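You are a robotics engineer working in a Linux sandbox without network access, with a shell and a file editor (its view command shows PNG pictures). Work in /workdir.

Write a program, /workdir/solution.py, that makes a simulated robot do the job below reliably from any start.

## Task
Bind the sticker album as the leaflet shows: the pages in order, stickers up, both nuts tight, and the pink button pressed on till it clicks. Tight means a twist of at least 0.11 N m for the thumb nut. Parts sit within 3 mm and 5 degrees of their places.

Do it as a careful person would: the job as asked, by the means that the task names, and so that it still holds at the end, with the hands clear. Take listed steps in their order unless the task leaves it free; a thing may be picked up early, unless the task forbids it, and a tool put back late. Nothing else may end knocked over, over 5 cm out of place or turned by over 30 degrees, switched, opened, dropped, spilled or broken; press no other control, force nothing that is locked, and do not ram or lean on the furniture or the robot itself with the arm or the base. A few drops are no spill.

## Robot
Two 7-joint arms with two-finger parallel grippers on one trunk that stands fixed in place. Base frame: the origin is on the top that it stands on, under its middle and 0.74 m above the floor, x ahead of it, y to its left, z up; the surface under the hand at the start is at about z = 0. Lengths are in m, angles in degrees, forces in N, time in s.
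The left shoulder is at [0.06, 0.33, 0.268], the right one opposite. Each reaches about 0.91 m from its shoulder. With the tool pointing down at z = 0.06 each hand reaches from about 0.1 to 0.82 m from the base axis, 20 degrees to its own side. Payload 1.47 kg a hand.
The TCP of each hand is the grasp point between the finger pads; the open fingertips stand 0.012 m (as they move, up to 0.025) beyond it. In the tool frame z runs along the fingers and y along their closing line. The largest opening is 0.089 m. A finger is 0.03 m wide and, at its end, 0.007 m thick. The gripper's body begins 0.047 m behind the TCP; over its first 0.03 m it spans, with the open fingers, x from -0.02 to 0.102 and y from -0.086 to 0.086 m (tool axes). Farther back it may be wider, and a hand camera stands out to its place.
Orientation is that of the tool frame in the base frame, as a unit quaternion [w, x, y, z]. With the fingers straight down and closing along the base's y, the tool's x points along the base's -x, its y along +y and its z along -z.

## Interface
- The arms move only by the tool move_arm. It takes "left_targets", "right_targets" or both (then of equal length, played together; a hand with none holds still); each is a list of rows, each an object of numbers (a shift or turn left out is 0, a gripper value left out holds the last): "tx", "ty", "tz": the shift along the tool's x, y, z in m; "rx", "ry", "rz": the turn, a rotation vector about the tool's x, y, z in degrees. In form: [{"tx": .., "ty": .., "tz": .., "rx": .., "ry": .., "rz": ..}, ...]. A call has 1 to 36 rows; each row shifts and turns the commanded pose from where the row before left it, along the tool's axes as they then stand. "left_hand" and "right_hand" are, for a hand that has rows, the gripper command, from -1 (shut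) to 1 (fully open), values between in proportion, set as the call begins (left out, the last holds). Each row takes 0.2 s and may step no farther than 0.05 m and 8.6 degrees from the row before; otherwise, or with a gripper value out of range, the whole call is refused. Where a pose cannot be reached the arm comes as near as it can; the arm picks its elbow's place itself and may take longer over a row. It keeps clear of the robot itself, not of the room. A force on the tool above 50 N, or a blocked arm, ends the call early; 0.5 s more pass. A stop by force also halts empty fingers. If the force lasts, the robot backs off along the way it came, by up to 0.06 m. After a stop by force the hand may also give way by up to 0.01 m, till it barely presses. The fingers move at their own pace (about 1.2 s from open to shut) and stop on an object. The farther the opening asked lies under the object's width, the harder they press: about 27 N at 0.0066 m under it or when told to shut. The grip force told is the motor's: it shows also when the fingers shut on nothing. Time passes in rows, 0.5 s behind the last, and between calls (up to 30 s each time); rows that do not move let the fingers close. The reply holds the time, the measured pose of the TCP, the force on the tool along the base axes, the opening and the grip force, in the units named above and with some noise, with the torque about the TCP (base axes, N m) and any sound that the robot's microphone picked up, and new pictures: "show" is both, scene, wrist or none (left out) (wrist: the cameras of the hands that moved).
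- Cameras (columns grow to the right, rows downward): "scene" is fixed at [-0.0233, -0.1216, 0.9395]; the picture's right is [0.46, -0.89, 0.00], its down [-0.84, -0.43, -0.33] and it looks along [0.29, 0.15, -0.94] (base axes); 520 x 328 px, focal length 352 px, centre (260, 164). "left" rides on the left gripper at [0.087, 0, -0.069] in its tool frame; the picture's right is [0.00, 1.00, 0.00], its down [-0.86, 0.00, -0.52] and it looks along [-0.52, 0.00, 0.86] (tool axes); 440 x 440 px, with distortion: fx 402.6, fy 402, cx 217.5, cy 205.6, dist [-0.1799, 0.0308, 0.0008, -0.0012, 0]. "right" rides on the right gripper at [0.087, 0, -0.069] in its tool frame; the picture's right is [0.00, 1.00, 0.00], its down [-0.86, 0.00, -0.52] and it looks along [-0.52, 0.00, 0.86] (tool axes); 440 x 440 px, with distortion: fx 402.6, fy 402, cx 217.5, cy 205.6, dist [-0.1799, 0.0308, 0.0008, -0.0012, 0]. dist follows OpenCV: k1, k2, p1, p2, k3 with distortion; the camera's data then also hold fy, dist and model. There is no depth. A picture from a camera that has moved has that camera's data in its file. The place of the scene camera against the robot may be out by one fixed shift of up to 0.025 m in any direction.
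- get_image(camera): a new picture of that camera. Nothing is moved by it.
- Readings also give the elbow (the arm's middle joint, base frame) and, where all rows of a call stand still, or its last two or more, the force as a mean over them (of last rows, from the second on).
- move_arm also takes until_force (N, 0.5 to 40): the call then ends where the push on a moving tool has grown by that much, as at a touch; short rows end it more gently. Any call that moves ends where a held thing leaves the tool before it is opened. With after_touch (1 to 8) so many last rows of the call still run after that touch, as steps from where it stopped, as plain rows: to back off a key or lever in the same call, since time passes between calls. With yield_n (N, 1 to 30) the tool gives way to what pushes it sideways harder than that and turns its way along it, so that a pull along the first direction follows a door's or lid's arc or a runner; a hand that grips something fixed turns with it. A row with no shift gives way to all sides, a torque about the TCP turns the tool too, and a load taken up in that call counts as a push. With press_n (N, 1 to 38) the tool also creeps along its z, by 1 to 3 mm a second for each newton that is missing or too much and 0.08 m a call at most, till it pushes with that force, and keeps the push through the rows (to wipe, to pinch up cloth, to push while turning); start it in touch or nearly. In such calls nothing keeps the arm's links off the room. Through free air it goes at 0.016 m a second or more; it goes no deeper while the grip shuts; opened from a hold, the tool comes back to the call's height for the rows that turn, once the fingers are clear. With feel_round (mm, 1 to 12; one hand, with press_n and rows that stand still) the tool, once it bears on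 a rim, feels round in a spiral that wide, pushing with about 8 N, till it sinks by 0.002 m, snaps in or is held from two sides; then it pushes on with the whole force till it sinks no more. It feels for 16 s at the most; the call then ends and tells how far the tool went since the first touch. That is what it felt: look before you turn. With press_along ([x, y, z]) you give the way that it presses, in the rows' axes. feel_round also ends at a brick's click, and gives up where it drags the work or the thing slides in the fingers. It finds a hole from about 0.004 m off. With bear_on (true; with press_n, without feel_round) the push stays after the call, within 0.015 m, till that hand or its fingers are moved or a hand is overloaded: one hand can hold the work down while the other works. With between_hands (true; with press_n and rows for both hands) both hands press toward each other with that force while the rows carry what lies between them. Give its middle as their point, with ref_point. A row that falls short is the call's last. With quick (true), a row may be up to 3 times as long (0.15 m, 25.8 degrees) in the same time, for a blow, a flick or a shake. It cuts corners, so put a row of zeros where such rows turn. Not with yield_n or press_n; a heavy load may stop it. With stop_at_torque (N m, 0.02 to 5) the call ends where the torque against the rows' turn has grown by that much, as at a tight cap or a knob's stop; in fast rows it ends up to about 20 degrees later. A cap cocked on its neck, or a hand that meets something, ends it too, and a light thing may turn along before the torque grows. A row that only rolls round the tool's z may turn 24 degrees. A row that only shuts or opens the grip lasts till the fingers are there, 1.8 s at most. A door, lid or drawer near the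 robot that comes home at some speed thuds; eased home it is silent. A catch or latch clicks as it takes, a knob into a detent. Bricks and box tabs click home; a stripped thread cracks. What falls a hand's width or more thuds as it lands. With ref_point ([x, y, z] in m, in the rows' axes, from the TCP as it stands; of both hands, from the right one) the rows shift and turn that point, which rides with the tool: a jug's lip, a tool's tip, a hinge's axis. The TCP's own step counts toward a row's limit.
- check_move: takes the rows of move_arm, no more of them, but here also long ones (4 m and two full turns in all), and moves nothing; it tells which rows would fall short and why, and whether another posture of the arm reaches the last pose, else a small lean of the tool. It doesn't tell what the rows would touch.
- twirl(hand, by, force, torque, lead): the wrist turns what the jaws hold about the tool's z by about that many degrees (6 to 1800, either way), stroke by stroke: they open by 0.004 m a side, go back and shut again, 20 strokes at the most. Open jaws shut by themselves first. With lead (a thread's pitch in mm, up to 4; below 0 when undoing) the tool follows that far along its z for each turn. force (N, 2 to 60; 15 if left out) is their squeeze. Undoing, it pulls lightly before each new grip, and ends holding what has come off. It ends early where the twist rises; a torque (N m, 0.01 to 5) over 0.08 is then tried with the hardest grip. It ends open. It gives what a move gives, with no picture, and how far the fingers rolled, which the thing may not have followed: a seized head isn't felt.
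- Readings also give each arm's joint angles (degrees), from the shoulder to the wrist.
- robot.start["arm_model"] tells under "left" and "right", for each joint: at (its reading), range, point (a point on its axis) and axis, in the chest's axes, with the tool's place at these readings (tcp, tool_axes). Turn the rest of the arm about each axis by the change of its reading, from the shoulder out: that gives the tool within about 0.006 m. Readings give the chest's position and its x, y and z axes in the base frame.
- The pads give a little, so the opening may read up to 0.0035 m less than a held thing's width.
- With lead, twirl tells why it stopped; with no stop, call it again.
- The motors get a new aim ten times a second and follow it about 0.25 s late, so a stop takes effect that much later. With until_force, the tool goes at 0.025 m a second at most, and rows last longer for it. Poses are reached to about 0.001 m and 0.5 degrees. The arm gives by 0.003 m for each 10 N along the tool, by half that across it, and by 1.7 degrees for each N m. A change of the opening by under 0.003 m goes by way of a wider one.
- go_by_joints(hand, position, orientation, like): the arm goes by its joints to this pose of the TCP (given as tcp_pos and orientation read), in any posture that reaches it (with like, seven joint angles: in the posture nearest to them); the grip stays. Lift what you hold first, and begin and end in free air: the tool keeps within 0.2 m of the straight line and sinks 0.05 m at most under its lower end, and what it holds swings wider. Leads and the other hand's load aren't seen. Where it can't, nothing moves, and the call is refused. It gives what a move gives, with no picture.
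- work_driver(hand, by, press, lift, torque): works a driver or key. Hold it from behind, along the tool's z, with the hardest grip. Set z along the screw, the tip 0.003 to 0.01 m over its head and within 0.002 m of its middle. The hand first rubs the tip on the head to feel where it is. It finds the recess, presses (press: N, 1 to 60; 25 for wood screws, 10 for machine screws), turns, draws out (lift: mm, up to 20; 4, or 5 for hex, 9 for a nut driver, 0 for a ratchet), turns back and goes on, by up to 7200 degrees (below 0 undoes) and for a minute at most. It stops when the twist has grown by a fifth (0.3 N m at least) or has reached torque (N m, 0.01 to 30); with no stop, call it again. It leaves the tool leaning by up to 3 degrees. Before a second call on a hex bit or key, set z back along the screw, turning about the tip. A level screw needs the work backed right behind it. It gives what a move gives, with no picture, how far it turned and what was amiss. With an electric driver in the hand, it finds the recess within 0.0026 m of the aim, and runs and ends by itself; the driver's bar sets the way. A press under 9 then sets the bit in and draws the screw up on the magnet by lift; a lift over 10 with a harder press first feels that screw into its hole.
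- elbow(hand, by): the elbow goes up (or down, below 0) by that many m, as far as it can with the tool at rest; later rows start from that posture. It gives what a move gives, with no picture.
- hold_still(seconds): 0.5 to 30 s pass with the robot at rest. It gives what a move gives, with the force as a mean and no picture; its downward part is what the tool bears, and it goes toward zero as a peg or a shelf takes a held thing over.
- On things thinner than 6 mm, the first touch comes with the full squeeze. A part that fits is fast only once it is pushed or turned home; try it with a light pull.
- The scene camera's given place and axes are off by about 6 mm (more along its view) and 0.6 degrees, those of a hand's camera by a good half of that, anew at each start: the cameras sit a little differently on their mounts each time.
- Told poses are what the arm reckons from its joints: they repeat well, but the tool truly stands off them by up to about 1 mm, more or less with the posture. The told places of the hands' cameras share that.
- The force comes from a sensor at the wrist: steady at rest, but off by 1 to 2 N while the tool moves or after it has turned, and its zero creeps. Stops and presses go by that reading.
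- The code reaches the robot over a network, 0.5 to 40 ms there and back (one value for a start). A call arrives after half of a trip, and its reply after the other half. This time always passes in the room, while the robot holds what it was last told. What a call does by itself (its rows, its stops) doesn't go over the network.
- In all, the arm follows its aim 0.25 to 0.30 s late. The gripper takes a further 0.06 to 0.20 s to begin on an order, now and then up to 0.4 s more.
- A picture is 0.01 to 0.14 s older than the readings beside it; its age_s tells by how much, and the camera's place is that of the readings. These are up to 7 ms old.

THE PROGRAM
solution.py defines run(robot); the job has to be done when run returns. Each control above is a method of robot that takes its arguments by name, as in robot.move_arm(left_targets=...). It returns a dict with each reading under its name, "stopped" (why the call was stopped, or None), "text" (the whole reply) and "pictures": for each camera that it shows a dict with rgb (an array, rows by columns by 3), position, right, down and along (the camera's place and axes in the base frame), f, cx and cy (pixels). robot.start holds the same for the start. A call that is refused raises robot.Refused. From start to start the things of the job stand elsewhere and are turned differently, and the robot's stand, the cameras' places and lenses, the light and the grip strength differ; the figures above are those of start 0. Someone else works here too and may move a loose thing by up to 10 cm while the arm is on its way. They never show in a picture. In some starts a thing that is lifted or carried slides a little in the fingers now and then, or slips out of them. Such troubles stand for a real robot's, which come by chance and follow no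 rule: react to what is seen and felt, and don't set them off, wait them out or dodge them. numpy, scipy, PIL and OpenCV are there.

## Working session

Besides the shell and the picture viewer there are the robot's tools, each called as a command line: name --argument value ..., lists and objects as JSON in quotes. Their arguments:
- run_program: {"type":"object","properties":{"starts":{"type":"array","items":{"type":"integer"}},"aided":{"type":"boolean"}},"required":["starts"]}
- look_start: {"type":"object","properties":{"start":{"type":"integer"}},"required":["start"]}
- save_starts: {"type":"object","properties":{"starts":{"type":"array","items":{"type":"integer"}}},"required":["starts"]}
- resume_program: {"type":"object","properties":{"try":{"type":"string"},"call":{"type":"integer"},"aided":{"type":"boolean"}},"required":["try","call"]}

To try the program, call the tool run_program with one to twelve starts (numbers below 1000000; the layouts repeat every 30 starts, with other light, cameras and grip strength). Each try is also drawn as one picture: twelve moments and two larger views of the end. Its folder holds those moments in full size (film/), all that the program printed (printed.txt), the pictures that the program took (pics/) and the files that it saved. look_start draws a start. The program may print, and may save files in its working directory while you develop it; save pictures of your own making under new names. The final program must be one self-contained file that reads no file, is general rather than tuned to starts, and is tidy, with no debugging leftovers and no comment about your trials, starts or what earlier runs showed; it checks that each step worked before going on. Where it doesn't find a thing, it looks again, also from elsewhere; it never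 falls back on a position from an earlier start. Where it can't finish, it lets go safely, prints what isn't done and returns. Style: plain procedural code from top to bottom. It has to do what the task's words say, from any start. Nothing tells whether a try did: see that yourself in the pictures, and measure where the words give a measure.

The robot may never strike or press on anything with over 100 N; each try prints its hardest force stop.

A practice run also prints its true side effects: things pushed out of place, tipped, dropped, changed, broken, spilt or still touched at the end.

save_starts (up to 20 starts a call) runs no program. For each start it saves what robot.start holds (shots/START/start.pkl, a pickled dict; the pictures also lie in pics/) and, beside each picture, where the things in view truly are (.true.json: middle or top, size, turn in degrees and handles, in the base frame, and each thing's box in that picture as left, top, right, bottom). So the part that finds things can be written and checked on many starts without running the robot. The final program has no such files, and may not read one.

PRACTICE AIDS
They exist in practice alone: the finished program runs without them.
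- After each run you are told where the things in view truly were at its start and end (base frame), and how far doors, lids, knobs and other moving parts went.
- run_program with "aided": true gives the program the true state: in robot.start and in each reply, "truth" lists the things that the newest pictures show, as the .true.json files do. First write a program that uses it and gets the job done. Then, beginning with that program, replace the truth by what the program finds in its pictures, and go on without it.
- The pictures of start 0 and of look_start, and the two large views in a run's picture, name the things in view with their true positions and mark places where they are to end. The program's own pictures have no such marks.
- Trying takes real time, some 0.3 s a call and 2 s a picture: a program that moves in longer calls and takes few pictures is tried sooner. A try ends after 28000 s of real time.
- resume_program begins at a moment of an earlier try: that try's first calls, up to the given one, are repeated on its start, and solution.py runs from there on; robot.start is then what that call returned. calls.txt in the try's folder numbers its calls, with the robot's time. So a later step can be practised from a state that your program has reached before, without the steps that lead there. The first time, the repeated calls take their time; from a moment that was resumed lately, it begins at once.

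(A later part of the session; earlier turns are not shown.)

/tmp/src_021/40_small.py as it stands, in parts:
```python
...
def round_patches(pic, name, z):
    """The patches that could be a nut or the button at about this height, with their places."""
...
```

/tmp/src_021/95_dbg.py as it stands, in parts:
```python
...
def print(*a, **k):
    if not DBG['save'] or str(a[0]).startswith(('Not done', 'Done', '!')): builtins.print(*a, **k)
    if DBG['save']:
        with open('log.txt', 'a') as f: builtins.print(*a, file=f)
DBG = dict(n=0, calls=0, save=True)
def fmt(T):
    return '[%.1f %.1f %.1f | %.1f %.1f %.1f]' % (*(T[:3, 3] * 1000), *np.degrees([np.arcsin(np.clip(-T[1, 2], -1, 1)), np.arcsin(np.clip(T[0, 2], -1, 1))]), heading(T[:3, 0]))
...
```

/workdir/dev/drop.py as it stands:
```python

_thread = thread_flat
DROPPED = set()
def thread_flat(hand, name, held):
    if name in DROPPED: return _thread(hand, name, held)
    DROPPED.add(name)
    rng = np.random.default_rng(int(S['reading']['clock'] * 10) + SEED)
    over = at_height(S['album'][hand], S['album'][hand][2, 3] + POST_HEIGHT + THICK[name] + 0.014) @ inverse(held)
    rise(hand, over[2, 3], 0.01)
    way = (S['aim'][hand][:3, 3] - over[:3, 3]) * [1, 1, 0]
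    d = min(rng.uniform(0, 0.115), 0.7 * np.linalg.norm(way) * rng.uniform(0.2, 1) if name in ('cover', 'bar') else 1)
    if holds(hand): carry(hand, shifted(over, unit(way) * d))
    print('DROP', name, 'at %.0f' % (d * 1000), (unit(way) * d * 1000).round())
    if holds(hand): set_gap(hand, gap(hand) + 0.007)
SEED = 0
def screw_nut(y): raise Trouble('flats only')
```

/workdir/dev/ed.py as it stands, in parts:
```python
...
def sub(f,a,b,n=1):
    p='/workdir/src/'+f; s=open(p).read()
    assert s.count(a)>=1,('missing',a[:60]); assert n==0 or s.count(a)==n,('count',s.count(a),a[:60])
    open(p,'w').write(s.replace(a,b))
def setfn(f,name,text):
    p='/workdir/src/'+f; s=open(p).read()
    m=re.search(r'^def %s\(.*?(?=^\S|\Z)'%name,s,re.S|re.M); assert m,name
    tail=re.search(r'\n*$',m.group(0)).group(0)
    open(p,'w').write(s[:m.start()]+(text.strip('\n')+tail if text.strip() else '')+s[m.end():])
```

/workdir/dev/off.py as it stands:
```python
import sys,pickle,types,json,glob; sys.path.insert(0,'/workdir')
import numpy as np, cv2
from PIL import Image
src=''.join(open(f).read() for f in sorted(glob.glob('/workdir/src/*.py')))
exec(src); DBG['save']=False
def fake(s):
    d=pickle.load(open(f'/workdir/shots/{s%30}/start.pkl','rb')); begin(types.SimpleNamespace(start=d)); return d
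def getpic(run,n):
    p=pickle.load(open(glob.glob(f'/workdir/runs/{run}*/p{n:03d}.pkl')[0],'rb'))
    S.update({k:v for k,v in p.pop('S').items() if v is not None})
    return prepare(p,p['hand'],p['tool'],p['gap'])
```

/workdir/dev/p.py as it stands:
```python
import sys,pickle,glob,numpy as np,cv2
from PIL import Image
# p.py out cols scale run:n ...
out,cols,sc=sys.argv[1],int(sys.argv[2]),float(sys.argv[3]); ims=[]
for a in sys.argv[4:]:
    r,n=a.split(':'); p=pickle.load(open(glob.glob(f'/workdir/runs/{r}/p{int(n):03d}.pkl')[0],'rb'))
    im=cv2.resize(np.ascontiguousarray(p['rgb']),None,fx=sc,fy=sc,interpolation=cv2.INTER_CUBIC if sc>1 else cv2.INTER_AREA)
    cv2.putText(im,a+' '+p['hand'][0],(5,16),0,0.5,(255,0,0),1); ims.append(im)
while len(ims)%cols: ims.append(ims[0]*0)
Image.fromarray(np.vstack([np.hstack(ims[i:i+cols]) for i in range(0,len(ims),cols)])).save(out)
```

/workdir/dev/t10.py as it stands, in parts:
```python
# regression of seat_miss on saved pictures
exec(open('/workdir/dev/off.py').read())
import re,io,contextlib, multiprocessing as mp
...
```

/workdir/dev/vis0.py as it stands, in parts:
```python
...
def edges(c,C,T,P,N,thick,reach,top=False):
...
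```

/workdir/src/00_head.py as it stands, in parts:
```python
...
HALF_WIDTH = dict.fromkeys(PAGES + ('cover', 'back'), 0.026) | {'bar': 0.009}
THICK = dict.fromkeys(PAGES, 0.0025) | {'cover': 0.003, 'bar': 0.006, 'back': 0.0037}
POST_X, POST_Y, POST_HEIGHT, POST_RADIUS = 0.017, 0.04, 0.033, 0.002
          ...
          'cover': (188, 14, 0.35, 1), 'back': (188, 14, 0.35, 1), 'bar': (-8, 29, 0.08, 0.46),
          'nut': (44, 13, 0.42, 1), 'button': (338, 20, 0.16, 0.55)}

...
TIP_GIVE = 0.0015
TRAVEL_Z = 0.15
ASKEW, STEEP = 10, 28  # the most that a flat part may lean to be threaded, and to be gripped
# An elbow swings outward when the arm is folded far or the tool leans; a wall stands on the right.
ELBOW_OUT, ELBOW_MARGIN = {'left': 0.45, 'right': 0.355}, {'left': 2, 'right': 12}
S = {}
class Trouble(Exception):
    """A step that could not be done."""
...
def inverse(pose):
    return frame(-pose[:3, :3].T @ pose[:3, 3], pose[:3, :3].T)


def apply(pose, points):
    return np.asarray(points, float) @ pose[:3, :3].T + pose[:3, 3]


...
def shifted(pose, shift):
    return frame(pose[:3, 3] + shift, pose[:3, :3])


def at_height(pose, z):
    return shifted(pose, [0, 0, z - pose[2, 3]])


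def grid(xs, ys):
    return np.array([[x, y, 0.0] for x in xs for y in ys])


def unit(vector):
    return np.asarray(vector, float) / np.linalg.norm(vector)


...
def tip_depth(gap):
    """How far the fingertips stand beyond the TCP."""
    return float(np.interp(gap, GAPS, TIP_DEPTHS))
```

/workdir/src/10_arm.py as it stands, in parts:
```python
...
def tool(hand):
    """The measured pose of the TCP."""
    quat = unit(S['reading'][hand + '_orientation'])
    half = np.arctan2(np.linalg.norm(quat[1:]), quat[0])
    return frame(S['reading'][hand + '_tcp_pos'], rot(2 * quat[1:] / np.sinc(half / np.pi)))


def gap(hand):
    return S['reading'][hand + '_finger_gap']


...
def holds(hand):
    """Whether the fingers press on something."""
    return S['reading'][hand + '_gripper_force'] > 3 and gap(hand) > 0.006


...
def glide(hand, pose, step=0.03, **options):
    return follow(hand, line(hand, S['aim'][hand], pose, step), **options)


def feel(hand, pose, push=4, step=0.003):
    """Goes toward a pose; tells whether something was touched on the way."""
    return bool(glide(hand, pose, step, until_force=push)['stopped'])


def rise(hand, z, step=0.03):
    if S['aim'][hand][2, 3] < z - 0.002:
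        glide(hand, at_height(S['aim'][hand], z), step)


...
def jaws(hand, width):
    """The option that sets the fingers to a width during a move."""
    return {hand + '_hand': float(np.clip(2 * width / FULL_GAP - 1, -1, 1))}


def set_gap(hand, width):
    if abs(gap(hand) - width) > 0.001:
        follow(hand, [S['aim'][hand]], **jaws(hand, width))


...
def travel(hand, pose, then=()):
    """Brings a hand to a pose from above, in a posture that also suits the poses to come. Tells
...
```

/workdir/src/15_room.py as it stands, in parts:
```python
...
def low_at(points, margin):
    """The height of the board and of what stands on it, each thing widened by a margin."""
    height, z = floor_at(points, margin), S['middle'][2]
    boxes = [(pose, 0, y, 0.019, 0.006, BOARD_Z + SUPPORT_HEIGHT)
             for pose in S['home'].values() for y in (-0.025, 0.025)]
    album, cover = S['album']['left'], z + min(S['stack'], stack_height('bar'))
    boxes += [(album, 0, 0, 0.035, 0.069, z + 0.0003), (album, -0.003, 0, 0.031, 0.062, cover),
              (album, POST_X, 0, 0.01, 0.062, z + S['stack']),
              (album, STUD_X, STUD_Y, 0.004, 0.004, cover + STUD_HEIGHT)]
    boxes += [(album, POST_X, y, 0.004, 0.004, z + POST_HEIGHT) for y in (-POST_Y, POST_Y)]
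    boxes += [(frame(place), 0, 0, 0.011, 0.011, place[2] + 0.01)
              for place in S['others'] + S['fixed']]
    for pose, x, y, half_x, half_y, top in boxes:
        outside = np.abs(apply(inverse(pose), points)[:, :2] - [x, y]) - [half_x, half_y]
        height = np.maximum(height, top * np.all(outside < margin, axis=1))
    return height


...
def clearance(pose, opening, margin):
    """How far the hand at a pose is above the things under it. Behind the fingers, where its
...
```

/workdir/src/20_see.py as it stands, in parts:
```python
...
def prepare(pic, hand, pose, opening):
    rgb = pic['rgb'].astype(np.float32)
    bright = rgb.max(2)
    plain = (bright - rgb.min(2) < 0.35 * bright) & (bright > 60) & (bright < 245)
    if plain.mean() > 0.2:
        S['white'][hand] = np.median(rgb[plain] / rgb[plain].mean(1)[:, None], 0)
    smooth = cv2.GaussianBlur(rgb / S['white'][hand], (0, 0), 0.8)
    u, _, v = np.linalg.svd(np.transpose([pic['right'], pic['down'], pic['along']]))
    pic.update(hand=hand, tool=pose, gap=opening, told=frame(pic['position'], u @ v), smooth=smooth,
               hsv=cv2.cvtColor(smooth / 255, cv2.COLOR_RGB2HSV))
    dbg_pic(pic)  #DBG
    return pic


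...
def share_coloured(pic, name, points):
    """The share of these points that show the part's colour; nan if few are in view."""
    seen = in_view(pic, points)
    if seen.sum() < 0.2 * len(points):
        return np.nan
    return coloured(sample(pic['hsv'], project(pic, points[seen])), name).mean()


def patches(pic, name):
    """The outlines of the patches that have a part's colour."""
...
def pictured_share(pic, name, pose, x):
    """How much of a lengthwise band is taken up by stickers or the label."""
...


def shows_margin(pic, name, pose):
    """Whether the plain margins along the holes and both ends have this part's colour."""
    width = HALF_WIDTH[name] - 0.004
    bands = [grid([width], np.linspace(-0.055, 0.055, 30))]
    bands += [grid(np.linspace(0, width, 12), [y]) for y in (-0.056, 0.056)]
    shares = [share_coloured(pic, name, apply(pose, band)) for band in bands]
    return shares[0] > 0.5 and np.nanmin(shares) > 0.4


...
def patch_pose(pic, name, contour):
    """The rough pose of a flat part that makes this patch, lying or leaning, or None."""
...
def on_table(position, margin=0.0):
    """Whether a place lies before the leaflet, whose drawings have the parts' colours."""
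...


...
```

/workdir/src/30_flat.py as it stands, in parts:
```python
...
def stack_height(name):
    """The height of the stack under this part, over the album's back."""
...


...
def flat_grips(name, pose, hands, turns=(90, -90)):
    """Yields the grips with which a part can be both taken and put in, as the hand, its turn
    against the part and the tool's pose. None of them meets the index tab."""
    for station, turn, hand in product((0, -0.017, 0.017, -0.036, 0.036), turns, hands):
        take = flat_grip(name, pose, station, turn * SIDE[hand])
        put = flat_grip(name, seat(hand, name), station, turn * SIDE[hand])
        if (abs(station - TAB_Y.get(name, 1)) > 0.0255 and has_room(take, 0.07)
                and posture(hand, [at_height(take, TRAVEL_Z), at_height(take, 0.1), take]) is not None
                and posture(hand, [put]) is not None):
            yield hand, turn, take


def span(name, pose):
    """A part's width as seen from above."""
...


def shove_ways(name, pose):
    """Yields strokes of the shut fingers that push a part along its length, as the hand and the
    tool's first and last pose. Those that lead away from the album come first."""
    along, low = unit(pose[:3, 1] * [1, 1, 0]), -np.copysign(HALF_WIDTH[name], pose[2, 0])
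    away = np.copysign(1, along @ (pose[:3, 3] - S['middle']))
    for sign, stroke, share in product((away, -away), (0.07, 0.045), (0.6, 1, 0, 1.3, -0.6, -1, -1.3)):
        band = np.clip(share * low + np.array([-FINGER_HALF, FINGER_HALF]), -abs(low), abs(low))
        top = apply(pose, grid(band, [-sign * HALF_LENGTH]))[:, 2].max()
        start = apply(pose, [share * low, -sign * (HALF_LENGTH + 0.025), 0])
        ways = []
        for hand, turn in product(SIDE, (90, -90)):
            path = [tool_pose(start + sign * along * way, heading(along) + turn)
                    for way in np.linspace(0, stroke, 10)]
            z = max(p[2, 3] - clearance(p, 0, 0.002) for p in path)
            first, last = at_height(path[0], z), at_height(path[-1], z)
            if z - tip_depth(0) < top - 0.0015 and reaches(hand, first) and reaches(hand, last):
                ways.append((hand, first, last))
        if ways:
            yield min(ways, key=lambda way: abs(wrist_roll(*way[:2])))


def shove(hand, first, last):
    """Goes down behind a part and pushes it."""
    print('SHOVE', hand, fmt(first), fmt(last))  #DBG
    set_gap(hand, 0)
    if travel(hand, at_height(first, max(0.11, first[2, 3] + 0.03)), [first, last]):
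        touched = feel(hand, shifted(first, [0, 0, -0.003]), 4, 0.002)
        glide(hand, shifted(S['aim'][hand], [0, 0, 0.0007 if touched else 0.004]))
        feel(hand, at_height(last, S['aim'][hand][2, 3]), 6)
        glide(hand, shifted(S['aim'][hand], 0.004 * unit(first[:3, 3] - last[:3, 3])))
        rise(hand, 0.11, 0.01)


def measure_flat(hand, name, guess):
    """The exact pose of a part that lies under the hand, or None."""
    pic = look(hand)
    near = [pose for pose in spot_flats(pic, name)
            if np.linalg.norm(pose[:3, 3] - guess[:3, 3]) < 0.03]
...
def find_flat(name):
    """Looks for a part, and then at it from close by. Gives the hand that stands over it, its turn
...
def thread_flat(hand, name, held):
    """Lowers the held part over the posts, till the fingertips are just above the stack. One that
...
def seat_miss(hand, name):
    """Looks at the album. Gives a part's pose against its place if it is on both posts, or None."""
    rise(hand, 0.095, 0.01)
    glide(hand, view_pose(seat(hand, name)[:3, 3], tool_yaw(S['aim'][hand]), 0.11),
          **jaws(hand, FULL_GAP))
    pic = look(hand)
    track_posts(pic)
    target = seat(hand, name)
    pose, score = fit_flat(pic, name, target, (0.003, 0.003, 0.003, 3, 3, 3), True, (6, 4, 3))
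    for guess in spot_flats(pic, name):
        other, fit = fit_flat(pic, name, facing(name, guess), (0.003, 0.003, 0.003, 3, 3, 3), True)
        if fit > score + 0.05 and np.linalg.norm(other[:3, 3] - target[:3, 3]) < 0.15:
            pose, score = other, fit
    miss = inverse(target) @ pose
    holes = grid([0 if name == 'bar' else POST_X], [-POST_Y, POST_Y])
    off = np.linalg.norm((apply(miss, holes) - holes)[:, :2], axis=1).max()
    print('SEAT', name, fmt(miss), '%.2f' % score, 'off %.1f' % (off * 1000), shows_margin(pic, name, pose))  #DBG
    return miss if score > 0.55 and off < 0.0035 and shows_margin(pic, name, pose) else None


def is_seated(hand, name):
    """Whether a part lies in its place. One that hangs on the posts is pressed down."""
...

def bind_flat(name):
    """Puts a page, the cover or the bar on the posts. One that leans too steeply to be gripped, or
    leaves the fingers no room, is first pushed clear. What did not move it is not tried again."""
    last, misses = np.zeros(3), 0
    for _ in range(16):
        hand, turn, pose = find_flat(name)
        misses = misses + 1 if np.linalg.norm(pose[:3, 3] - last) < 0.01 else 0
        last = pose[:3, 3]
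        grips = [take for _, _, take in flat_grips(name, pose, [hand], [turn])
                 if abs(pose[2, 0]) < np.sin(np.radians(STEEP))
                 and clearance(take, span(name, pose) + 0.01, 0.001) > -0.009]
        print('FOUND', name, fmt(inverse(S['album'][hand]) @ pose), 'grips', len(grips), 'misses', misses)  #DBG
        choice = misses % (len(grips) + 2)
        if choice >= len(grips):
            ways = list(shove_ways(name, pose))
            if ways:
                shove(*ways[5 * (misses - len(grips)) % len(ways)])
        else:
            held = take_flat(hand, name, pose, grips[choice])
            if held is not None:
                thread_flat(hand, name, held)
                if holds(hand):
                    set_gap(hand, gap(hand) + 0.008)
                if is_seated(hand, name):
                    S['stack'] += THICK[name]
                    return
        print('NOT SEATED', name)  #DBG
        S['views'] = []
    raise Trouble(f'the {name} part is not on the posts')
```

```bash
cd /workdir && c() { cut -c1-175 | sed 's/stopped in row \([0-9]*\) ([a-z]* hand): the force on.*/TOUCH/; s/el[-0-9.]* J4.*J5,6=[-0-9,]*//' | grep -v "swing\|park\|travel"; }; grep -A11 "^SHOVE right \[440.3\|^SHOVE left \[443.4\|^SHOVE right \[373.7" runs/027_start2/log.txt | c; grep -A7 "^FOUND orange \[46.1\|^FOUND orange \[49.2\|^FOUND blue \[35.8" runs/027_start2/log.txt | c; grep PIC runs/027_start155/log.txt | tail -9 | tr '\n' ' '; grep -B6 "^FOUND orange \[49.0\|^FOUND blue \[43.3\|^FOUND blue \[38.3" runs/027_start2/log.txt | grep PIC;  grep PIC runs/027_start2/log.txt | tail -9 | tr '\n' ' '
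```

```text
SHOVE right [440.3 -91.6 34.4 | -0.0 0.0 1.6] [438.4 -21.6 34.4 | -0.0 0.0 1.6]
  .133 230s r feel<shove [440.7 -91.6 41.7] y-179 s0 e [0.4 0.  0. ] F [-0.1, -0.2, 1.2] g0.0/19  TOUCH
  .134 230s r shove<bind_flat [440.8 -91.6 42.8] y-179 s0 e [0.5 0.  0.4] F [0.4, 0.0, 0.4] g0.0/17  
  .135 236s r feel<shove [438.5 -21.6 42.5] y-179 s0 e [0.1 0.  0.1] F [0.4, -0.3, -0.3] g0.0/16  
  .136 236s r shove<bind_flat [439.0 -25.9 42.3] y-179 s0 e [ 0.5 -0.3 -0.1] F [0.4, 0.4, 0.0] g0.0/17  
  .137 238s r rise<shove [438.7 -25.8 110.5] y-179 s0 e [ 0.2 -0.2  0.5] F [0.5, 0.0, -0.2] g0.0/17  
NOT SEATED orange
--
SHOVE left [443.4 -103.2 34.4 | -0.0 0.0 -12.2] [428.6 -171.6 34.4 | -0.0 0.0 -12.2]
  .424 721s l set_gap<shove [450.1 340.1 379.6] y90 s0 e [ 0.1  0.1 -0.4] F [0.9, 0.1, -0.1] g0.0/20  
  .429 736s l feel<shove [443.1 -103.7 43.4] y168 s0 e [-0.3 -0.5 -0. ] F [-0.3, 0.4, 0.6] g0.0/20  TOUCH
  .430 737s l shove<bind_flat [443.1 -103.7 44.4] y168 s0 e [-0.3 -0.5  0.3] F [0.0, 0.2, -0.1] g0.0/20  
  .431 743s l feel<shove [428.5 -171.4 44.2] y168 s0 e [-0.1  0.2  0.1] F [0.0, -0.1, 0.0] g0.0/20  
  .432 743s l shove<bind_flat [429.9 -167.6 44.1] y168 s0 e [ 0.5  0.1 -0. ] F [-0.1, -0.4, -0.2] g0.0/20  
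  .433 745s l rise<shove [429.4 -167.5 109.9] y168 s0 e [-0.   0.2 -0.1] F [0.2, -0.4, -0.1] g0.0/20  
NOT SEATED blue
--
SHOVE right [373.7 -261.6 34.4 | -0.0 0.0 -12.0] [388.2 -193.2 34.4 | -0.0 0.0 -12.0]
  .476 827s r set_gap<shove [416.0 -184.3 110.0] y-103 s0 e [ 0.5 -0.6  0. ] F [0.1, 0.1, 0.2] g0.0/17  
  .480 839s r feel<shove [374.0 -261.9 38.2] y168 s0 e [ 0.3 -0.3 -1.1] F [-0.1, 0.0, 0.3] g0.0/17  
  .481 840s r feel<shove [374.4 -261.8 33.5] y168 s0 e [ 0.7 -0.2  0. ] F [-0.5, 0.0, 1.1] g0.0/19  TOUCH
  .482 841s r shove<bind_flat [374.2 -261.9 34.4] y168 s0 e [ 0.5 -0.3  0.2] F [-0.2, -0.1, 0.2] g0.0/17  
  .483 844s r feel<shove [382.2 -224.4 35.8] y168 s0 e [ 0.6 -0.1  1.6] F [1.0, 1.1, 1.3] g0.0/17  TOUCH
  .484 845s r shove<bind_flat [380.7 -229.1 33.9] y168 s0 e [-0.1 -0.9 -0.3] F [0.0, 0.0, -0.6] g0.0/17  
  .485 847s r rise<shove [381.3 -228.8 110.5] y168 s0 e [ 0.5 -0.6  0.5] F [-0.1, -0.4, -0.5] g0.0/17  
NOT SEATED blue
FOUND orange [46.1 81.7 2.5 | -0.8 7.7 1.9] grips 1 misses 0
  .116 197s l take_flat<bind_flat [419.8 -7.5 53.4] y92 s0 e [ 0.2 -0.3 -0.4] F [0.4, 0.3, 0.1] g61.5/0  
  .117 199s l feel<take_flat [420.0 -7.2 32.8] y92 s0 e [0.4 0.  0. ] F [-0.6, 0.3, 0.7] g62.1/0  TOUCH
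  .118 200s l take_flat<bind_flat [420.0 -7.3 34.2] y92 s0 e [ 0.4 -0.1 -0.2] F [-0.1, 0.1, 0.3] g61.5/0  
  .119 201s l set_gap<take_flat [419.9 -7.3 35.5] y92 s0 e [ 0.3 -0.1  1.1] F [-0.9, -0.5, 1.1] g48.0/0  
  .120 202s l set_gap<take_flat [419.8 -7.4 34.5] y92 s0 e [ 0.2 -0.2  0.1] F [-0.3, 0.0, -0.1] g62.1/0  
  .121 204s l rise<take_flat [419.3 -7.3 100.5] y92 s0 e [-0.3 -0.1  0.5] F [-0.2, 0.0, 0.0] g62.1/0  
NOT SEATED orange
--
FOUND orange [49.2 81.6 1.8 | -0.5 7.2 1.9] grips 1 misses 3
  .161 288s l take_flat<bind_flat [422.5 -7.8 52.4] y92 s0 e [-0.2 -0.5 -0.3] F [-0.2, 0.1, 0.3] g62.1/0  
  .162 290s l feel<take_flat [422.5 -8.3 33.0] y91 s0 e [-0.2 -1.  -0. ] F [0.1, 0.2, 0.8] g62.1/0  TOUCH
  .163 291s l take_flat<bind_flat [422.6 -8.0 33.9] y92 s0 e [-0.1 -0.7 -0.7] F [0.1, 0.2, 0.1] g62.1/0  
  .164 292s l set_gap<take_flat [422.6 -8.0 34.6] y92 s0 e [-0.1 -0.7 -0. ] F [0.1, 0.3, -0.3] g48.0/0  
  .165 293s l set_gap<take_flat [422.6 -8.0 34.5] y92 s0 e [-0.1 -0.7 -0.1] F [0.1, 0.2, 0.1] g62.1/0  
  .166 295s l rise<take_flat [422.5 -8.0 99.8] y91 s0 e [-0.2 -0.7 -0.2] F [0.1, 0.1, -0.2] g62.1/0  
NOT SEATED orange
--
FOUND blue [35.8 -93.4 6.6 | 3.9 18.1 -11.8] grips 1 misses 0
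  .409 692s r take_flat<bind_flat [408.1 -183.0 62.5] y-102 s0 e [-0.2 -0.6 -0.2] F [0.7, -0.1, -0.2] g59.7/0  
  .410 695s r feel<take_flat [408.6 -182.5 30.5] y-102 s0 e [ 0.3 -0.1  0. ] F [-0.9, -0.3, 1.4] g59.7/0  stopped in row 13 (right hand): the fo
  .411 696s r take_flat<bind_flat [408.4 -182.6 31.4] y-102 s0 e [ 0.1 -0.2 -0.5] F [-0.5, 0.1, 0.2] g59.7/0  
  .412 697s r set_gap<take_flat [408.7 -182.6 34.2] y-102 s0 e [ 0.4 -0.2  2.3] F [-2.3, -0.6, 6.5] g47.1/8  
  .413 699s r set_gap<take_flat [408.4 -182.7 35.3] y-102 s0 e [ 0.1 -0.3  3.4] F [-0.1, 0.1, -0.2] g62.1/0  
  .414 701s r rise<take_flat [408.3 -182.8 100.0] y-102 s0 e [ 0.  -0.4  0. ] F [-0.7, 0.0, 0.0] g62.1/0  
NOT SEATED blue
  PIC 29   PIC 30   PIC 31   PIC 32   PIC 33   PIC 34   PIC 35   PIC 36   PIC 37   PIC 24
  PIC 25
  PIC 67
  PIC 74
  PIC 79   PIC 80   PIC 81   PIC 82   PIC 83   PIC 84   PIC 85   PIC 86   PIC 87 
```

```bash
cd /workdir && python3 dev/p.py /tmp/a.png 3 1 027_start2:25 027_start2:74 027_start2:79 027_start155:29 027_start155:30 027_start155:31; grep -n "FIT\|PIC" runs/027_start155/log.txt | tail -14
```

```text
225:  PIC 27
227:  FIT 27 orange [372.2 111.6 16.8 | 0.6 -0.4 -0.0] 0.98 201
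228:  FIT 27 orange [372.2 111.6 16.8 | 0.6 -0.5 -0.0] 0.98 201
233:  PIC 28
237:  PIC 29
241:  PIC 30
242:  FIT 30 yellow [276.1 -125.6 14.7 | 7.7 -0.0 0.9] 0.50 201
247:  PIC 31
250:  PIC 32
254:  PIC 33
258:  PIC 34
262:  PIC 35
266:  PIC 36
269:  PIC 37
```

View /tmp/a.png

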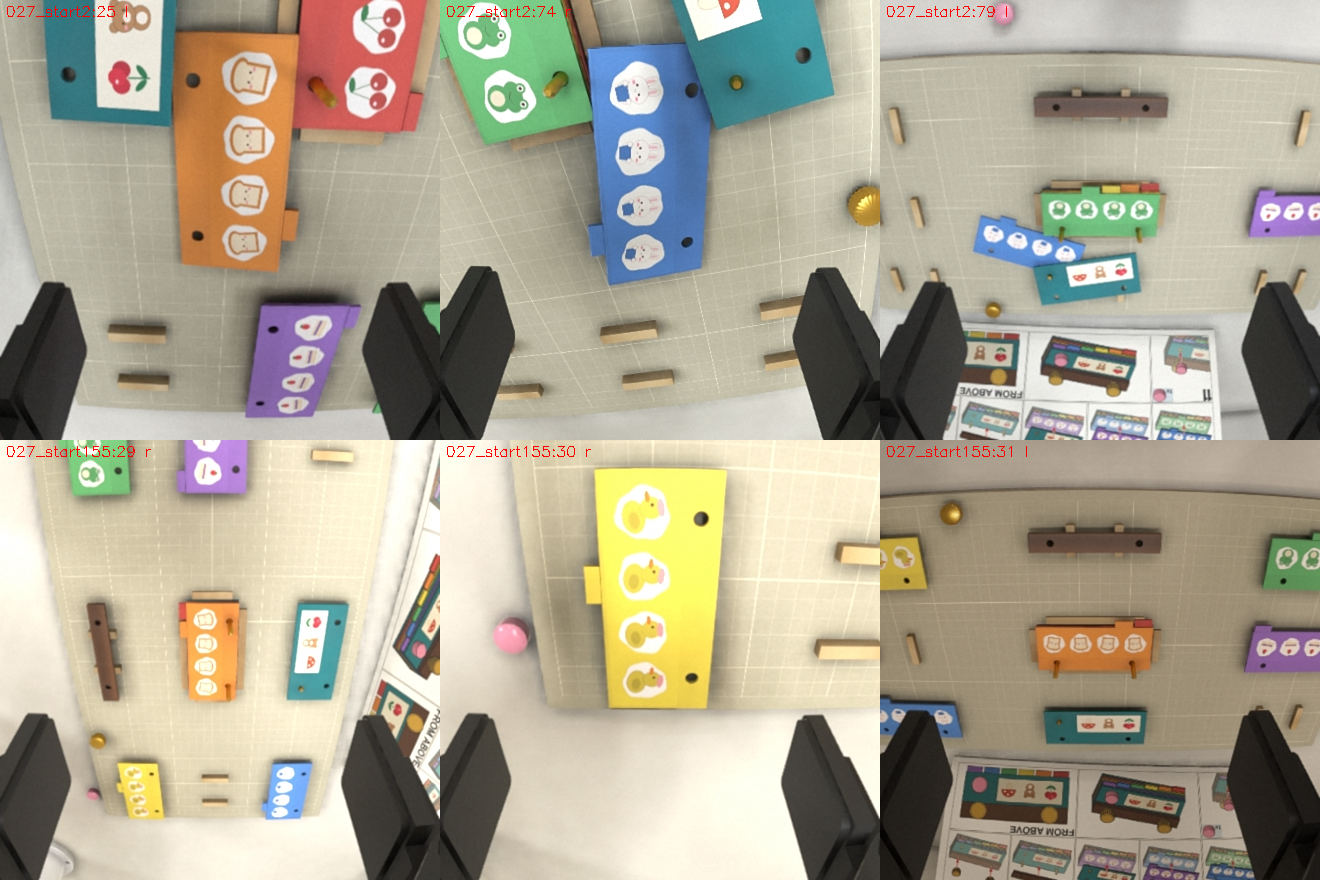

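```bash
cd /workdir && cat > /tmp/t.py <<'EOF'
exec(open('/workdir/dev/off.py').read())
fake(3)
for run,n,name in (('027_start155',29,'yellow'),('027_start155',30,'yellow'),('027_start2',79,'blue'),('027_start2',78,'blue'),('027_start2',77,'blue')):
    pic=getpic(run,n); print(run,n)
    for c in patches(pic,name):
        if len(c)<100: continue
        pose=patch_pose(pic,name,c)
        m=np.zeros(pic['rgb'].shape[:2],np.uint8); cv2.drawContours(m,[c],0,1,-1); h=pic['hsv'][m>0]
        print(len(c),c.mean(0).round(),None if pose is None else (fmt(pose),np.array([pictured_share(pic,name,pose,x) for x in (-.019,-.012,-0.005,0,.005,.012,.019)])),np.percentile(h,[20,50,80],axis=0).T.astype(float).round(2).tolist())
EOF
python3 /tmp/t.py
```

```text
027_start155 29
308 [138. 348.] ('[271.6 -125.3 10.4 | -0.3 -1.2 0.3]', array([0.32, 0.68, 0.92, 0.84, 0.3 , 0.  , 0.  ])) [[52.22, 54.18, 56.42], [0.49, 0.54, 0.58], [0.86, 0.91, 0.92]]
027_start155 30
561 [203. 190.] ('[275.8 -114.5 17.4 | -1.3 0.8 -0.3]', array([0.51, 0.43, 0.7 , 0.79, 0.59, 0.47, 0.44])) [[52.17, 53.04, 62.25], [0.46, 0.57, 0.6], [0.86, 0.91, 0.94]]
027_start2 79
299 [150. 245.] ('[426.1 -171.2 9.2 | 0.5 0.4 -19.5]', array([0.12, 0.72, 0.83, 0.64, 0.17, 0.16, 0.28])) [[218.49, 219.08, 222.06], [0.31, 0.57, 0.61], [0.84, 0.91, 0.99]]
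027_start2 78
707 [200. 158.] ('[424.6 -169.9 11.8 | 0.6 -0.2 -19.3]', array([0.11, 0.6 , 0.82, 0.68, 0.24, 0.23, 0.38])) [[219.43, 219.83, 223.27], [0.3, 0.61, 0.62], [0.73, 0.8, 0.89]]
027_start2 77
260 [258. 259.] ('[424.5 -169.0 13.1 | 0.7 0.4 -19.2]', array([0.1 , 0.65, 0.83, 0.67, 0.21, 0.21, 0.33])) [[218.26, 218.73, 220.6], [0.33, 0.57, 0.61], [0.88, 0.94, 1.01]]
133 [416. 215.] None [[213.88, 222.12, 227.61], [0.37, 0.38, 0.45], [0.41, 0.45, 0.48]]
```

```bash
cd /workdir && cat > /tmp/e.py <<'EOF'
exec(open('/workdir/dev/ed.py').read())
F='30_flat.py'
sub('20_see.py','''    smooth = cv2.GaussianBlur(rgb / S['white'][hand], (0, 0), 0.8)
''','''    balanced = rgb / S['white'][hand]
    balanced = np.where(rgb > 248, balanced.max(2, keepdims=True), balanced)  # overexposed channels
    smooth = cv2.GaussianBlur(balanced, (0, 0), 0.8)
''')
sub('15_room.py','''    album, cover = S['album']['left'], z + min(S['stack'], stack_height('bar'))
''','''    album, top = S['album']['left'], z + S['stack'] + 0.0015
    cover = min(top, z + stack_height('bar') + 0.0015)
''')
sub('15_room.py',"(album, POST_X, 0, 0.01, 0.062, z + S['stack'])","(album, POST_X, 0, 0.01, 0.062, top)")
sub('15_room.py','''    for pose, x, y, half_x, half_y, top in boxes:
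        outside = np.abs(apply(inverse(pose), points)[:, :2] - [x, y]) - [half_x, half_y]
        height = np.maximum(height, top * np.all(outside < margin, axis=1))''','''    for pose, x, y, half_x, half_y, level in boxes:
        outside = np.abs(apply(inverse(pose), points)[:, :2] - [x, y]) - [half_x, half_y]
        height = np.maximum(height, level * np.all(outside < margin, axis=1))''')
sub(F,"product((0, -0.017, 0.017, -0.036, 0.036), turns, hands)","product(STATIONS, turns, hands)")
sub('00_head.py',"TRAVEL_Z = 0.15\n","TRAVEL_Z = 0.15\nSTATIONS = (0, -0.017, 0.017, -0.036, 0.036, -0.056, 0.056)  # where along a flat part to grip\n")
sub(F,'''def shove_ways(''','''def free_grips(hand, turn, name, pose):
    """The tool's poses that grip a part and nothing under it, the deepest first, each with how far
    the things around keep it from its full depth."""
    grips = []
    for _, _, take in flat_grips(name, pose, [hand], [turn]):
        short = -min(0, *(clearance(take, span(name, pose) + more, 0.001) for more in (0.01, -0.01)))
        if short < 0.0085 and abs(pose[2, 0]) < np.sin(np.radians(STEEP)):
            grips.append((take, short))
    return sorted(grips, key=lambda grip: grip[1] + np.linalg.norm((grip[0] - pose)[:2, 3]) / 20)


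def shove_ways(''')
setfn(F,'shove','''
def shove(hand, first, last):
    """Goes down behind a part and pushes it. Tells whether the fingers got down."""
    print('SHOVE', hand, fmt(first), fmt(last))  #DBG
    set_gap(hand, 0)
    if not travel(hand, at_height(first, max(0.11, first[2, 3] + 0.03)), [first, last]):
        return False
    touched = feel(hand, shifted(first, [0, 0, -0.003]), 4, 0.002)
    down = tool(hand)[2, 3] < first[2, 3] + 0.002
    if down:
        glide(hand, shifted(S['aim'][hand], [0, 0, 0.0005 if touched else 0.004]))
        feel(hand, at_height(last, S['aim'][hand][2, 3]), 6)
        glide(hand, shifted(S['aim'][hand], 0.004 * unit(first[:3, 3] - last[:3, 3])))
    rise(hand, 0.11, 0.01)
    return down
''')
setfn(F,'take_flat','''
def take_flat(hand, name, pose, take, short):
    """Picks up a part that lies under the hand. Where the fingertips cannot get below it they
    press only lightly, lest they ride up over its edges. Gives its pose in the hand, or None."""
    width, across = 2 * HALF_WIDTH[name], span(name, pose)
    top = take[2, 3] + 0.02 + width * abs(pose[2, 0]) + 0.03 * abs(pose[2, 1])
    glide(hand, at_height(take, top), **jaws(hand, across + 0.01))
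    growth = tip_depth(across) - tip_depth(gap(hand))
    touched = feel(hand, shifted(take, [0, 0, max(0, short - 0.0012)]))
    if touched:
        glide(hand, shifted(S['aim'][hand], [0, 0, growth - 0.0005]))
    squeeze = 0.0037 if touched or short > 0.003 else 0.012
    if tool(hand)[2, 3] < take[2, 3] + 0.009:
        set_gap(hand, across - squeeze)
        if holds(hand) and across - 0.005 < gap(hand) < width + 0.003:
            held = inverse(tool(hand)) @ pose
            S['home'].setdefault(name, pose)
            rise(hand, tool(hand)[2, 3] + 0.01, 0.005)
            return held
        set_gap(hand, width + 0.01)
    rise(hand, 0.1, 0.01)
    return None
''')
setfn(F,'bind_flat','''
def bind_flat(name):
    """Puts a page, the cover or the bar on the posts. One that leans too steeply to be gripped, or
    leaves the fingers no room, is first pushed clear. While it stays put, other ways are tried."""
    last, misses = np.zeros(3), 0
    for _ in range(16):
        hand, turn, pose = find_flat(name)
        misses = misses + 1 if np.linalg.norm(pose[:3, 3] - last) < 0.01 else 0
        last, grips = pose[:3, 3], free_grips(hand, turn, name, pose)[:3]
        print('FOUND', name, fmt(inverse(S['album'][hand]) @ pose), 'grips', [(round((inverse(pose) @ t)[1, 3] * 1000), round(s * 1000, 1)) for t, s in grips], 'misses', misses)  #DBG
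        choice = misses % (len(grips) + 2)
        if choice >= len(grips):
            ways = list(shove_ways(name, pose))
            skip = 5 * (misses - len(grips)) % max(len(ways), 1)
            any(shove(*way) for way in ways[skip:] + ways[:skip])
        else:
            held = take_flat(hand, name, pose, *grips[choice])
            if held is not None:
                thread_flat(hand, name, held)
                if holds(hand):
                    set_gap(hand, gap(hand) + 0.008)
                if is_seated(hand, name):
                    S['stack'] += THICK[name]
                    return
        print('NOT SEATED', name)  #DBG
        S['views'] = []
    raise Trouble(f'the {name} part is not on the posts')
''')
EOF
python3 /tmp/e.py; python3 /tmp/t.py | head -4; cat > /tmp/t2.py <<'EOF'
exec(open('/workdir/dev/off.py').read())
fake(3)
for run,n in (('027_start155',29),('027_start155',30),('027_start155',31),('022_start3',26),('022_start3',28),('022_start3',30)):
    pic=getpic(run,n)
    for name in ('nut','button'):
        for at,c in round_patches(pic,name,0.01):
            m=np.zeros(pic['rgb'].shape[:2],np.uint8); cv2.drawContours(m,[cv2.convexHull(c)],0,1,-1); h=pic['hsv'][m>0]
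            if on_table(at,0.015): print(run,n,name,(at*1000).round(),len(c),np.percentile(h,[5,20,50,80,95],axis=0).T.astype(float).round(2).tolist())
EOF
python3 /tmp/t2.py; grep -A3 -n "PIC 7[89]\|PIC 80" runs/027_start2/log.txt | grep FIT
```

```text
027_start155 29
308 [138. 348.] ('[271.6 -125.3 10.5 | -0.3 -1.2 0.2]', array([0.33, 0.68, 0.92, 0.84, 0.29, 0.  , 0.  ])) [[52.22, 54.18, 56.41], [0.49, 0.54, 0.58], [0.86, 0.91, 0.92]]
027_start155 30
714 [215. 143.] ('[275.7 -114.5 17.8 | -1.0 0.3 -0.1]', array([0.19, 0.38, 0.58, 0.62, 0.2 , 0.  , 0.03])) [[52.7, 60.0, 60.0], [0.41, 0.51, 0.58], [0.9, 0.97, 0.98]]
027_start155 29 nut [225. -25.  10.] 39 [[39.35, 40.22, 40.95, 41.7, 42.85], [0.45, 0.54, 0.62, 0.66, 0.68], [0.5, 0.55, 0.65, 0.68, 0.8]]
027_start155 29 button [ 199. -134.   10.] 33 [[320.04, 323.77, 326.35, 328.24, 332.23], [0.17, 0.21, 0.29, 0.32, 0.33], [0.33, 0.42, 0.67, 0.77, 0.8]]
027_start155 30 button [ 200. -135.   10.] 116 [[315.25, 321.53, 328.85, 332.31, 334.47], [0.18, 0.23, 0.29, 0.32, 0.33], [0.42, 0.68, 0.89, 0.93, 0.93]]
027_start155 31 nut [231. -20.  10.] 79 [[38.96, 40.19, 41.47, 44.8, 51.54], [0.37, 0.48, 0.61, 0.7, 0.71], [0.37, 0.4, 0.44, 0.63, 0.81]]
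022_start3 26 nut [460. -80.  10.] 56 [[37.71, 38.91, 40.96, 48.06, 57.03], [0.26, 0.44, 0.58, 0.68, 0.72], [0.46, 0.54, 0.62, 0.85, 0.95]]
022_start3 26 nut [327. -97.  10.] 59 [[37.99, 39.71, 42.76, 45.82, 52.47], [0.43, 0.49, 0.59, 0.65, 0.67], [0.39, 0.53, 0.68, 0.87, 0.92]]
022_start3 26 button [120. -29.  10.] 48 [[320.15, 322.89, 326.24, 331.81, 337.78], [0.18, 0.24, 0.3, 0.33, 0.34], [0.35, 0.46, 0.64, 0.69, 0.72]]
022_start3 28 nut [463. -84.  10.] 41 [[39.38, 39.92, 40.45, 42.34, 45.3], [0.43, 0.52, 0.62, 0.69, 0.71], [0.48, 0.51, 0.56, 0.66, 0.83]]
022_start3 28 nut [ 331. -102.   10.] 48 [[38.39, 39.44, 41.18, 46.23, 57.05], [0.32, 0.45, 0.6, 0.67, 0.7], [0.53, 0.58, 0.63, 0.8, 0.94]]
022_start3 28 button [117. -27.  10.] 55 [[315.81, 320.83, 323.35, 325.24, 326.32], [0.21, 0.25, 0.3, 0.32, 0.33], [0.68, 0.74, 0.78, 0.81, 0.86]]
736-  FIT 78 blue [424.8 -169.7 11.5 | 0.5 -0.5 -19.1] 0.72 201
747-  FIT 80 blue [425.0 -169.6 11.7 | 0.4 -0.4 -19.2] 0.73 201
```

```bash
cd /workdir && cat > /tmp/e.py <<'EOF'
exec(open('/workdir/dev/ed.py').read())
F='30_flat.py'
sub('00_head.py',"(338, 20, 0.16, 0.55)","(333, 24, 0.16, 0.55)")
setfn('20_see.py','shows_margin','''
def shows_margin(pic, name, pose, ends=()):
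    """Whether the plain margin along the holes, and that at these ends, has this part's colour."""
    width = HALF_WIDTH[name] - 0.004
    bands = [grid(np.linspace(0, width, 12), [end * 0.056]) for end in ends]
    return (share_coloured(pic, name, apply(pose, grid([width], np.linspace(-0.055, 0.055, 30)))) > 0.5
            and not any(share_coloured(pic, name, apply(pose, band)) < 0.4 for band in bands))
''')
sub(F,"off < 0.0035 and shows_margin(pic, name, pose) else","off < 0.0035 and shows_margin(pic, name, pose, (-1, 1)) else")
EOF
python3 /tmp/e.py; ./build.sh dev/drop.py
```

```text
1637 solution.py
```

run_program --starts '[155,2,3,4]' --aided true

```text
start 155: the program ran to its end; ended at 673 s after 415 calls; force stops 0; side effects: none; picture: runs/028_start155/film.png
truly, at the start (base frame, m): sticker page middle [0.372, -0.114, 0.018], turned -90.0 degrees; sticker page middle [0.471, 0.336, 0.018], turned -90.0 degrees; sticker page middle [0.272, -0.114, 0.018], turned -90.0 degrees; sticker page middle [0.271, 0.336, 0.018], turned -90.0 degrees; sticker page middle [0.472, -0.114, 0.018], turned -90.0 degrees; sticker page middle [0.371, 0.336, 0.018], turned -90.0 degrees; album cover middle [0.482, 0.111, 0.021], turned -90.0 degrees; spine bar middle [0.257, 0.111, 0.02], turned -90.0 degrees; thumb nut middle [0.093, 0.217, 0.007], turned -88.0 degrees; thumb nut middle [0.229, -0.018, 0.016], turned -7.0 degrees; press button middle [0.198, -0.138, 0.006], turned -97.0 degrees; album back middle [0.372, 0.111, 0.027], turned -90.0 degrees; cream project board middle [0.372, 0.111, 0.009], turned -90.0 degrees; sticker album leaflet middle [0.658, 0.124, 0.133], turned -93.0 degrees; ball of twine middle [0.712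, -0.399, 0.035], turned 90.0 degrees
truly, at the end (base frame, m): sticker page middle [0.369, 0.11, 0.014], turned -90.0 degrees; sticker page middle [0.369, 0.11, 0.017], turned -90.0 degrees; sticker page middle [0.356, 0.104, 0.019], turned -91.0 degrees; sticker page middle [0.271, 0.336, 0.018], turned -90.0 degrees; sticker page middle [0.472, -0.114, 0.018], turned -90.0 degrees; sticker page middle [0.371, 0.336, 0.018], turned -90.0 degrees; album cover middle [0.482, 0.111, 0.021], turned -90.0 degrees; spine bar middle [0.257, 0.111, 0.02], turned -90.0 degrees; thumb nut middle [0.093, 0.217, 0.007], turned -88.0 degrees; thumb nut middle [0.229, -0.018, 0.016], turned -7.0 degrees; press button middle [0.198, -0.138, 0.006], turned -97.0 degrees; ball of twine middle [0.712, -0.399, 0.035], turned 90.0 degrees
Not done: yellow, green, blue, purple, cover, bar, first nut, second nut, button (the yellow part is not on the posts)

start 2: the program ran to its end; ended at 799 s after 489 calls; force stops 0; side effects: none; picture: runs/028_start2/film.png
truly, at the start (base frame, m): sticker page middle [0.372, -0.314, 0.018], turned -90.0 degrees; sticker page middle [0.471, 0.136, 0.018], turned -90.0 degrees; sticker page middle [0.272, -0.314, 0.018], turned -90.0 degrees; sticker page middle [0.271, 0.136, 0.018], turned -90.0 degrees; sticker page middle [0.472, -0.314, 0.018], turned -90.0 degrees; sticker page middle [0.371, 0.136, 0.018], turned -90.0 degrees; album cover middle [0.482, -0.089, 0.021], turned -90.0 degrees; spine bar middle [0.257, -0.089, 0.02], turned -90.0 degrees; thumb nut middle [0.196, 0.232, 0.007], turned 83.0 degrees; thumb nut middle [0.518, -0.222, 0.016], turned -69.0 degrees; sticker album leaflet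 middle [0.657, -0.144, 0.133], turned -92.0 degrees; album back middle [0.372, -0.089, 0.027], turned -90.0 degrees; cream project board middle [0.372, -0.089, 0.009], turned -90.0 degrees
truly, at the end (base frame, m): sticker page middle [0.368, -0.089, 0.014], turned -90.0 degrees; sticker page middle [0.369, -0.089, 0.017], turned -90.0 degrees; sticker page middle [0.368, -0.089, 0.019], turned -90.0 degrees; sticker page middle [0.369, -0.09, 0.021], turned -90.0 degrees; sticker page middle [0.369, -0.089, 0.024], turned -90.0 degrees; sticker page middle [0.369, -0.09, 0.026], turned -90.0 degrees; album cover middle [0.372, -0.09, 0.031], turned -90.0 degrees; spine bar middle [0.389, -0.09, 0.034], turned -90.0 degrees; thumb nut middle [0.196, 0.232, 0.007], turned 83.0 degrees; thumb nut middle [0.518, -0.222, 0.016], turned -69.0 degrees; press button middle [0.177, -0.173, 0.006], turned 83.0 degrees; ball of twine middle [0.712, -0.599, 0.035], turned 90.0 degrees
Not done: first nut, second nut, button (flats only)

start 3: the program ran to its end; ended at 479 s after 290 calls; force stops 0; side effects: none; picture: runs/028_start3/film.png
truly, at the start (base frame, m): sticker page middle [0.322, -0.214, 0.018], turned -90.0 degrees; sticker page middle [0.422, 0.236, 0.018], turned -90.0 degrees; sticker page middle [0.222, -0.214, 0.018], turned -90.0 degrees; sticker page middle [0.222, 0.236, 0.018], turned -90.0 degrees; sticker page middle [0.422, -0.214, 0.018], turned -90.0 degrees; sticker page middle [0.322, 0.236, 0.018], turned -90.0 degrees; album cover middle [0.432, 0.011, 0.021], turned -90.0 degrees; spine bar middle [0.207, 0.011, 0.02], turned -90.0 degrees; thumb nut middle [0.457, -0.082, 0.016], turned 20.0 degrees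; thumb nut middle [0.327, -0.099, 0.016], turned -88.0 degrees; press button middle [0.118, -0.026, 0.006], turned -7.0 degrees; album back middle [0.322, 0.011, 0.027], turned -90.0 degrees; cream project board middle [0.322, 0.011, 0.009], turned -90.0 degrees; sticker album leaflet middle [0.619, 0.029, 0.133], turned -92.0 degrees
truly, at the end (base frame, m): sticker page middle [0.318, 0.011, 0.014], turned -90.0 degrees; sticker page middle [0.422, 0.236, 0.018], turned -90.0 degrees; sticker page middle [0.222, -0.214, 0.018], turned -90.0 degrees; sticker page middle [0.222, 0.236, 0.018], turned -90.0 degrees; sticker page middle [0.422, -0.214, 0.018], turned -90.0 degrees; sticker page middle [0.322, 0.236, 0.018], turned -90.0 degrees; album cover middle [0.432, 0.011, 0.021], turned -90.0 degrees; spine bar middle [0.207, 0.011, 0.02], turned -90.0 degrees; thumb nut middle [0.457, -0.082, 0.016], turned 20.0 degrees; thumb nut middle [0.327, -0.099, 0.016], turned -87.0 degrees; press button middle [0.118, -0.026, 0.006], turned -7.0 degrees; ball of twine middle [0.662, -0.5, 0.035], turned 90.0 degrees
Not done: red, orange, yellow, green, blue, purple, cover, bar, first nut, second nut, button (the red part is not on the posts)

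start 4: the program ran to its end; ended at 221 s after 154 calls; force stops 0; side effects: none; picture: runs/028_start4/film.png
truly, at the start (base frame, m): sticker page middle [0.372, -0.164, 0.018], turned -90.0 degrees; sticker page middle [0.471, 0.286, 0.018], turned -90.0 degrees; sticker page middle [0.272, -0.164, 0.018], turned -90.0 degrees; sticker page middle [0.271, 0.286, 0.018], turned -90.0 degrees; sticker page middle [0.472, -0.164, 0.018], turned -90.0 degrees; sticker page middle [0.371, 0.286, 0.018], turned -90.0 degrees; album cover middle [0.482, 0.061, 0.021], turned -90.0 degrees; spine bar middle [0.257, 0.061, 0.02], turned -90.0 degrees; thumb nut middle [0.327, -0.035, 0.016], turned -92.0 degrees; thumb nut middle [0.224, 0.091, 0.016], turned 73.0 degrees; press button middle [0.367, -0.063, 0.015], turned 144.0 degrees; album back middle [0.372, 0.061, 0.027], turned -90.0 degrees; cream project board middle [0.372, 0.061, 0.009], turned -90.0 degrees; sticker album leaflet middle [0.65, -0.004, 0.133], turned -90.0 degrees
truly, at the end (base frame, m): sticker page middle [0.36, 0.038, 0.014], turned -100.0 degrees; sticker page middle [0.471, 0.286, 0.018], turned -90.0 degrees; sticker page middle [0.272, -0.164, 0.018], turned -90.0 degrees; sticker page middle [0.271, 0.286, 0.018], turned -90.0 degrees; sticker page middle [0.472, -0.164, 0.018], turned -90.0 degrees; sticker page middle [0.371, 0.286, 0.018], turned -90.0 degrees; album cover middle [0.482, 0.061, 0.021], turned -90.0 degrees; spine bar middle [0.257, 0.061, 0.02], turned -90.0 degrees; thumb nut middle [0.327, -0.035, 0.016], turned -92.0 degrees; thumb nut middle [0.224, 0.091, 0.016], turned 73.0 degrees; press button middle [0.367, -0.063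, 0.015], turned 144.0 degrees
Not done: red, orange, yellow, green, blue, purple, cover, bar, first nut, second nut, button (the red part is not on the posts)
```

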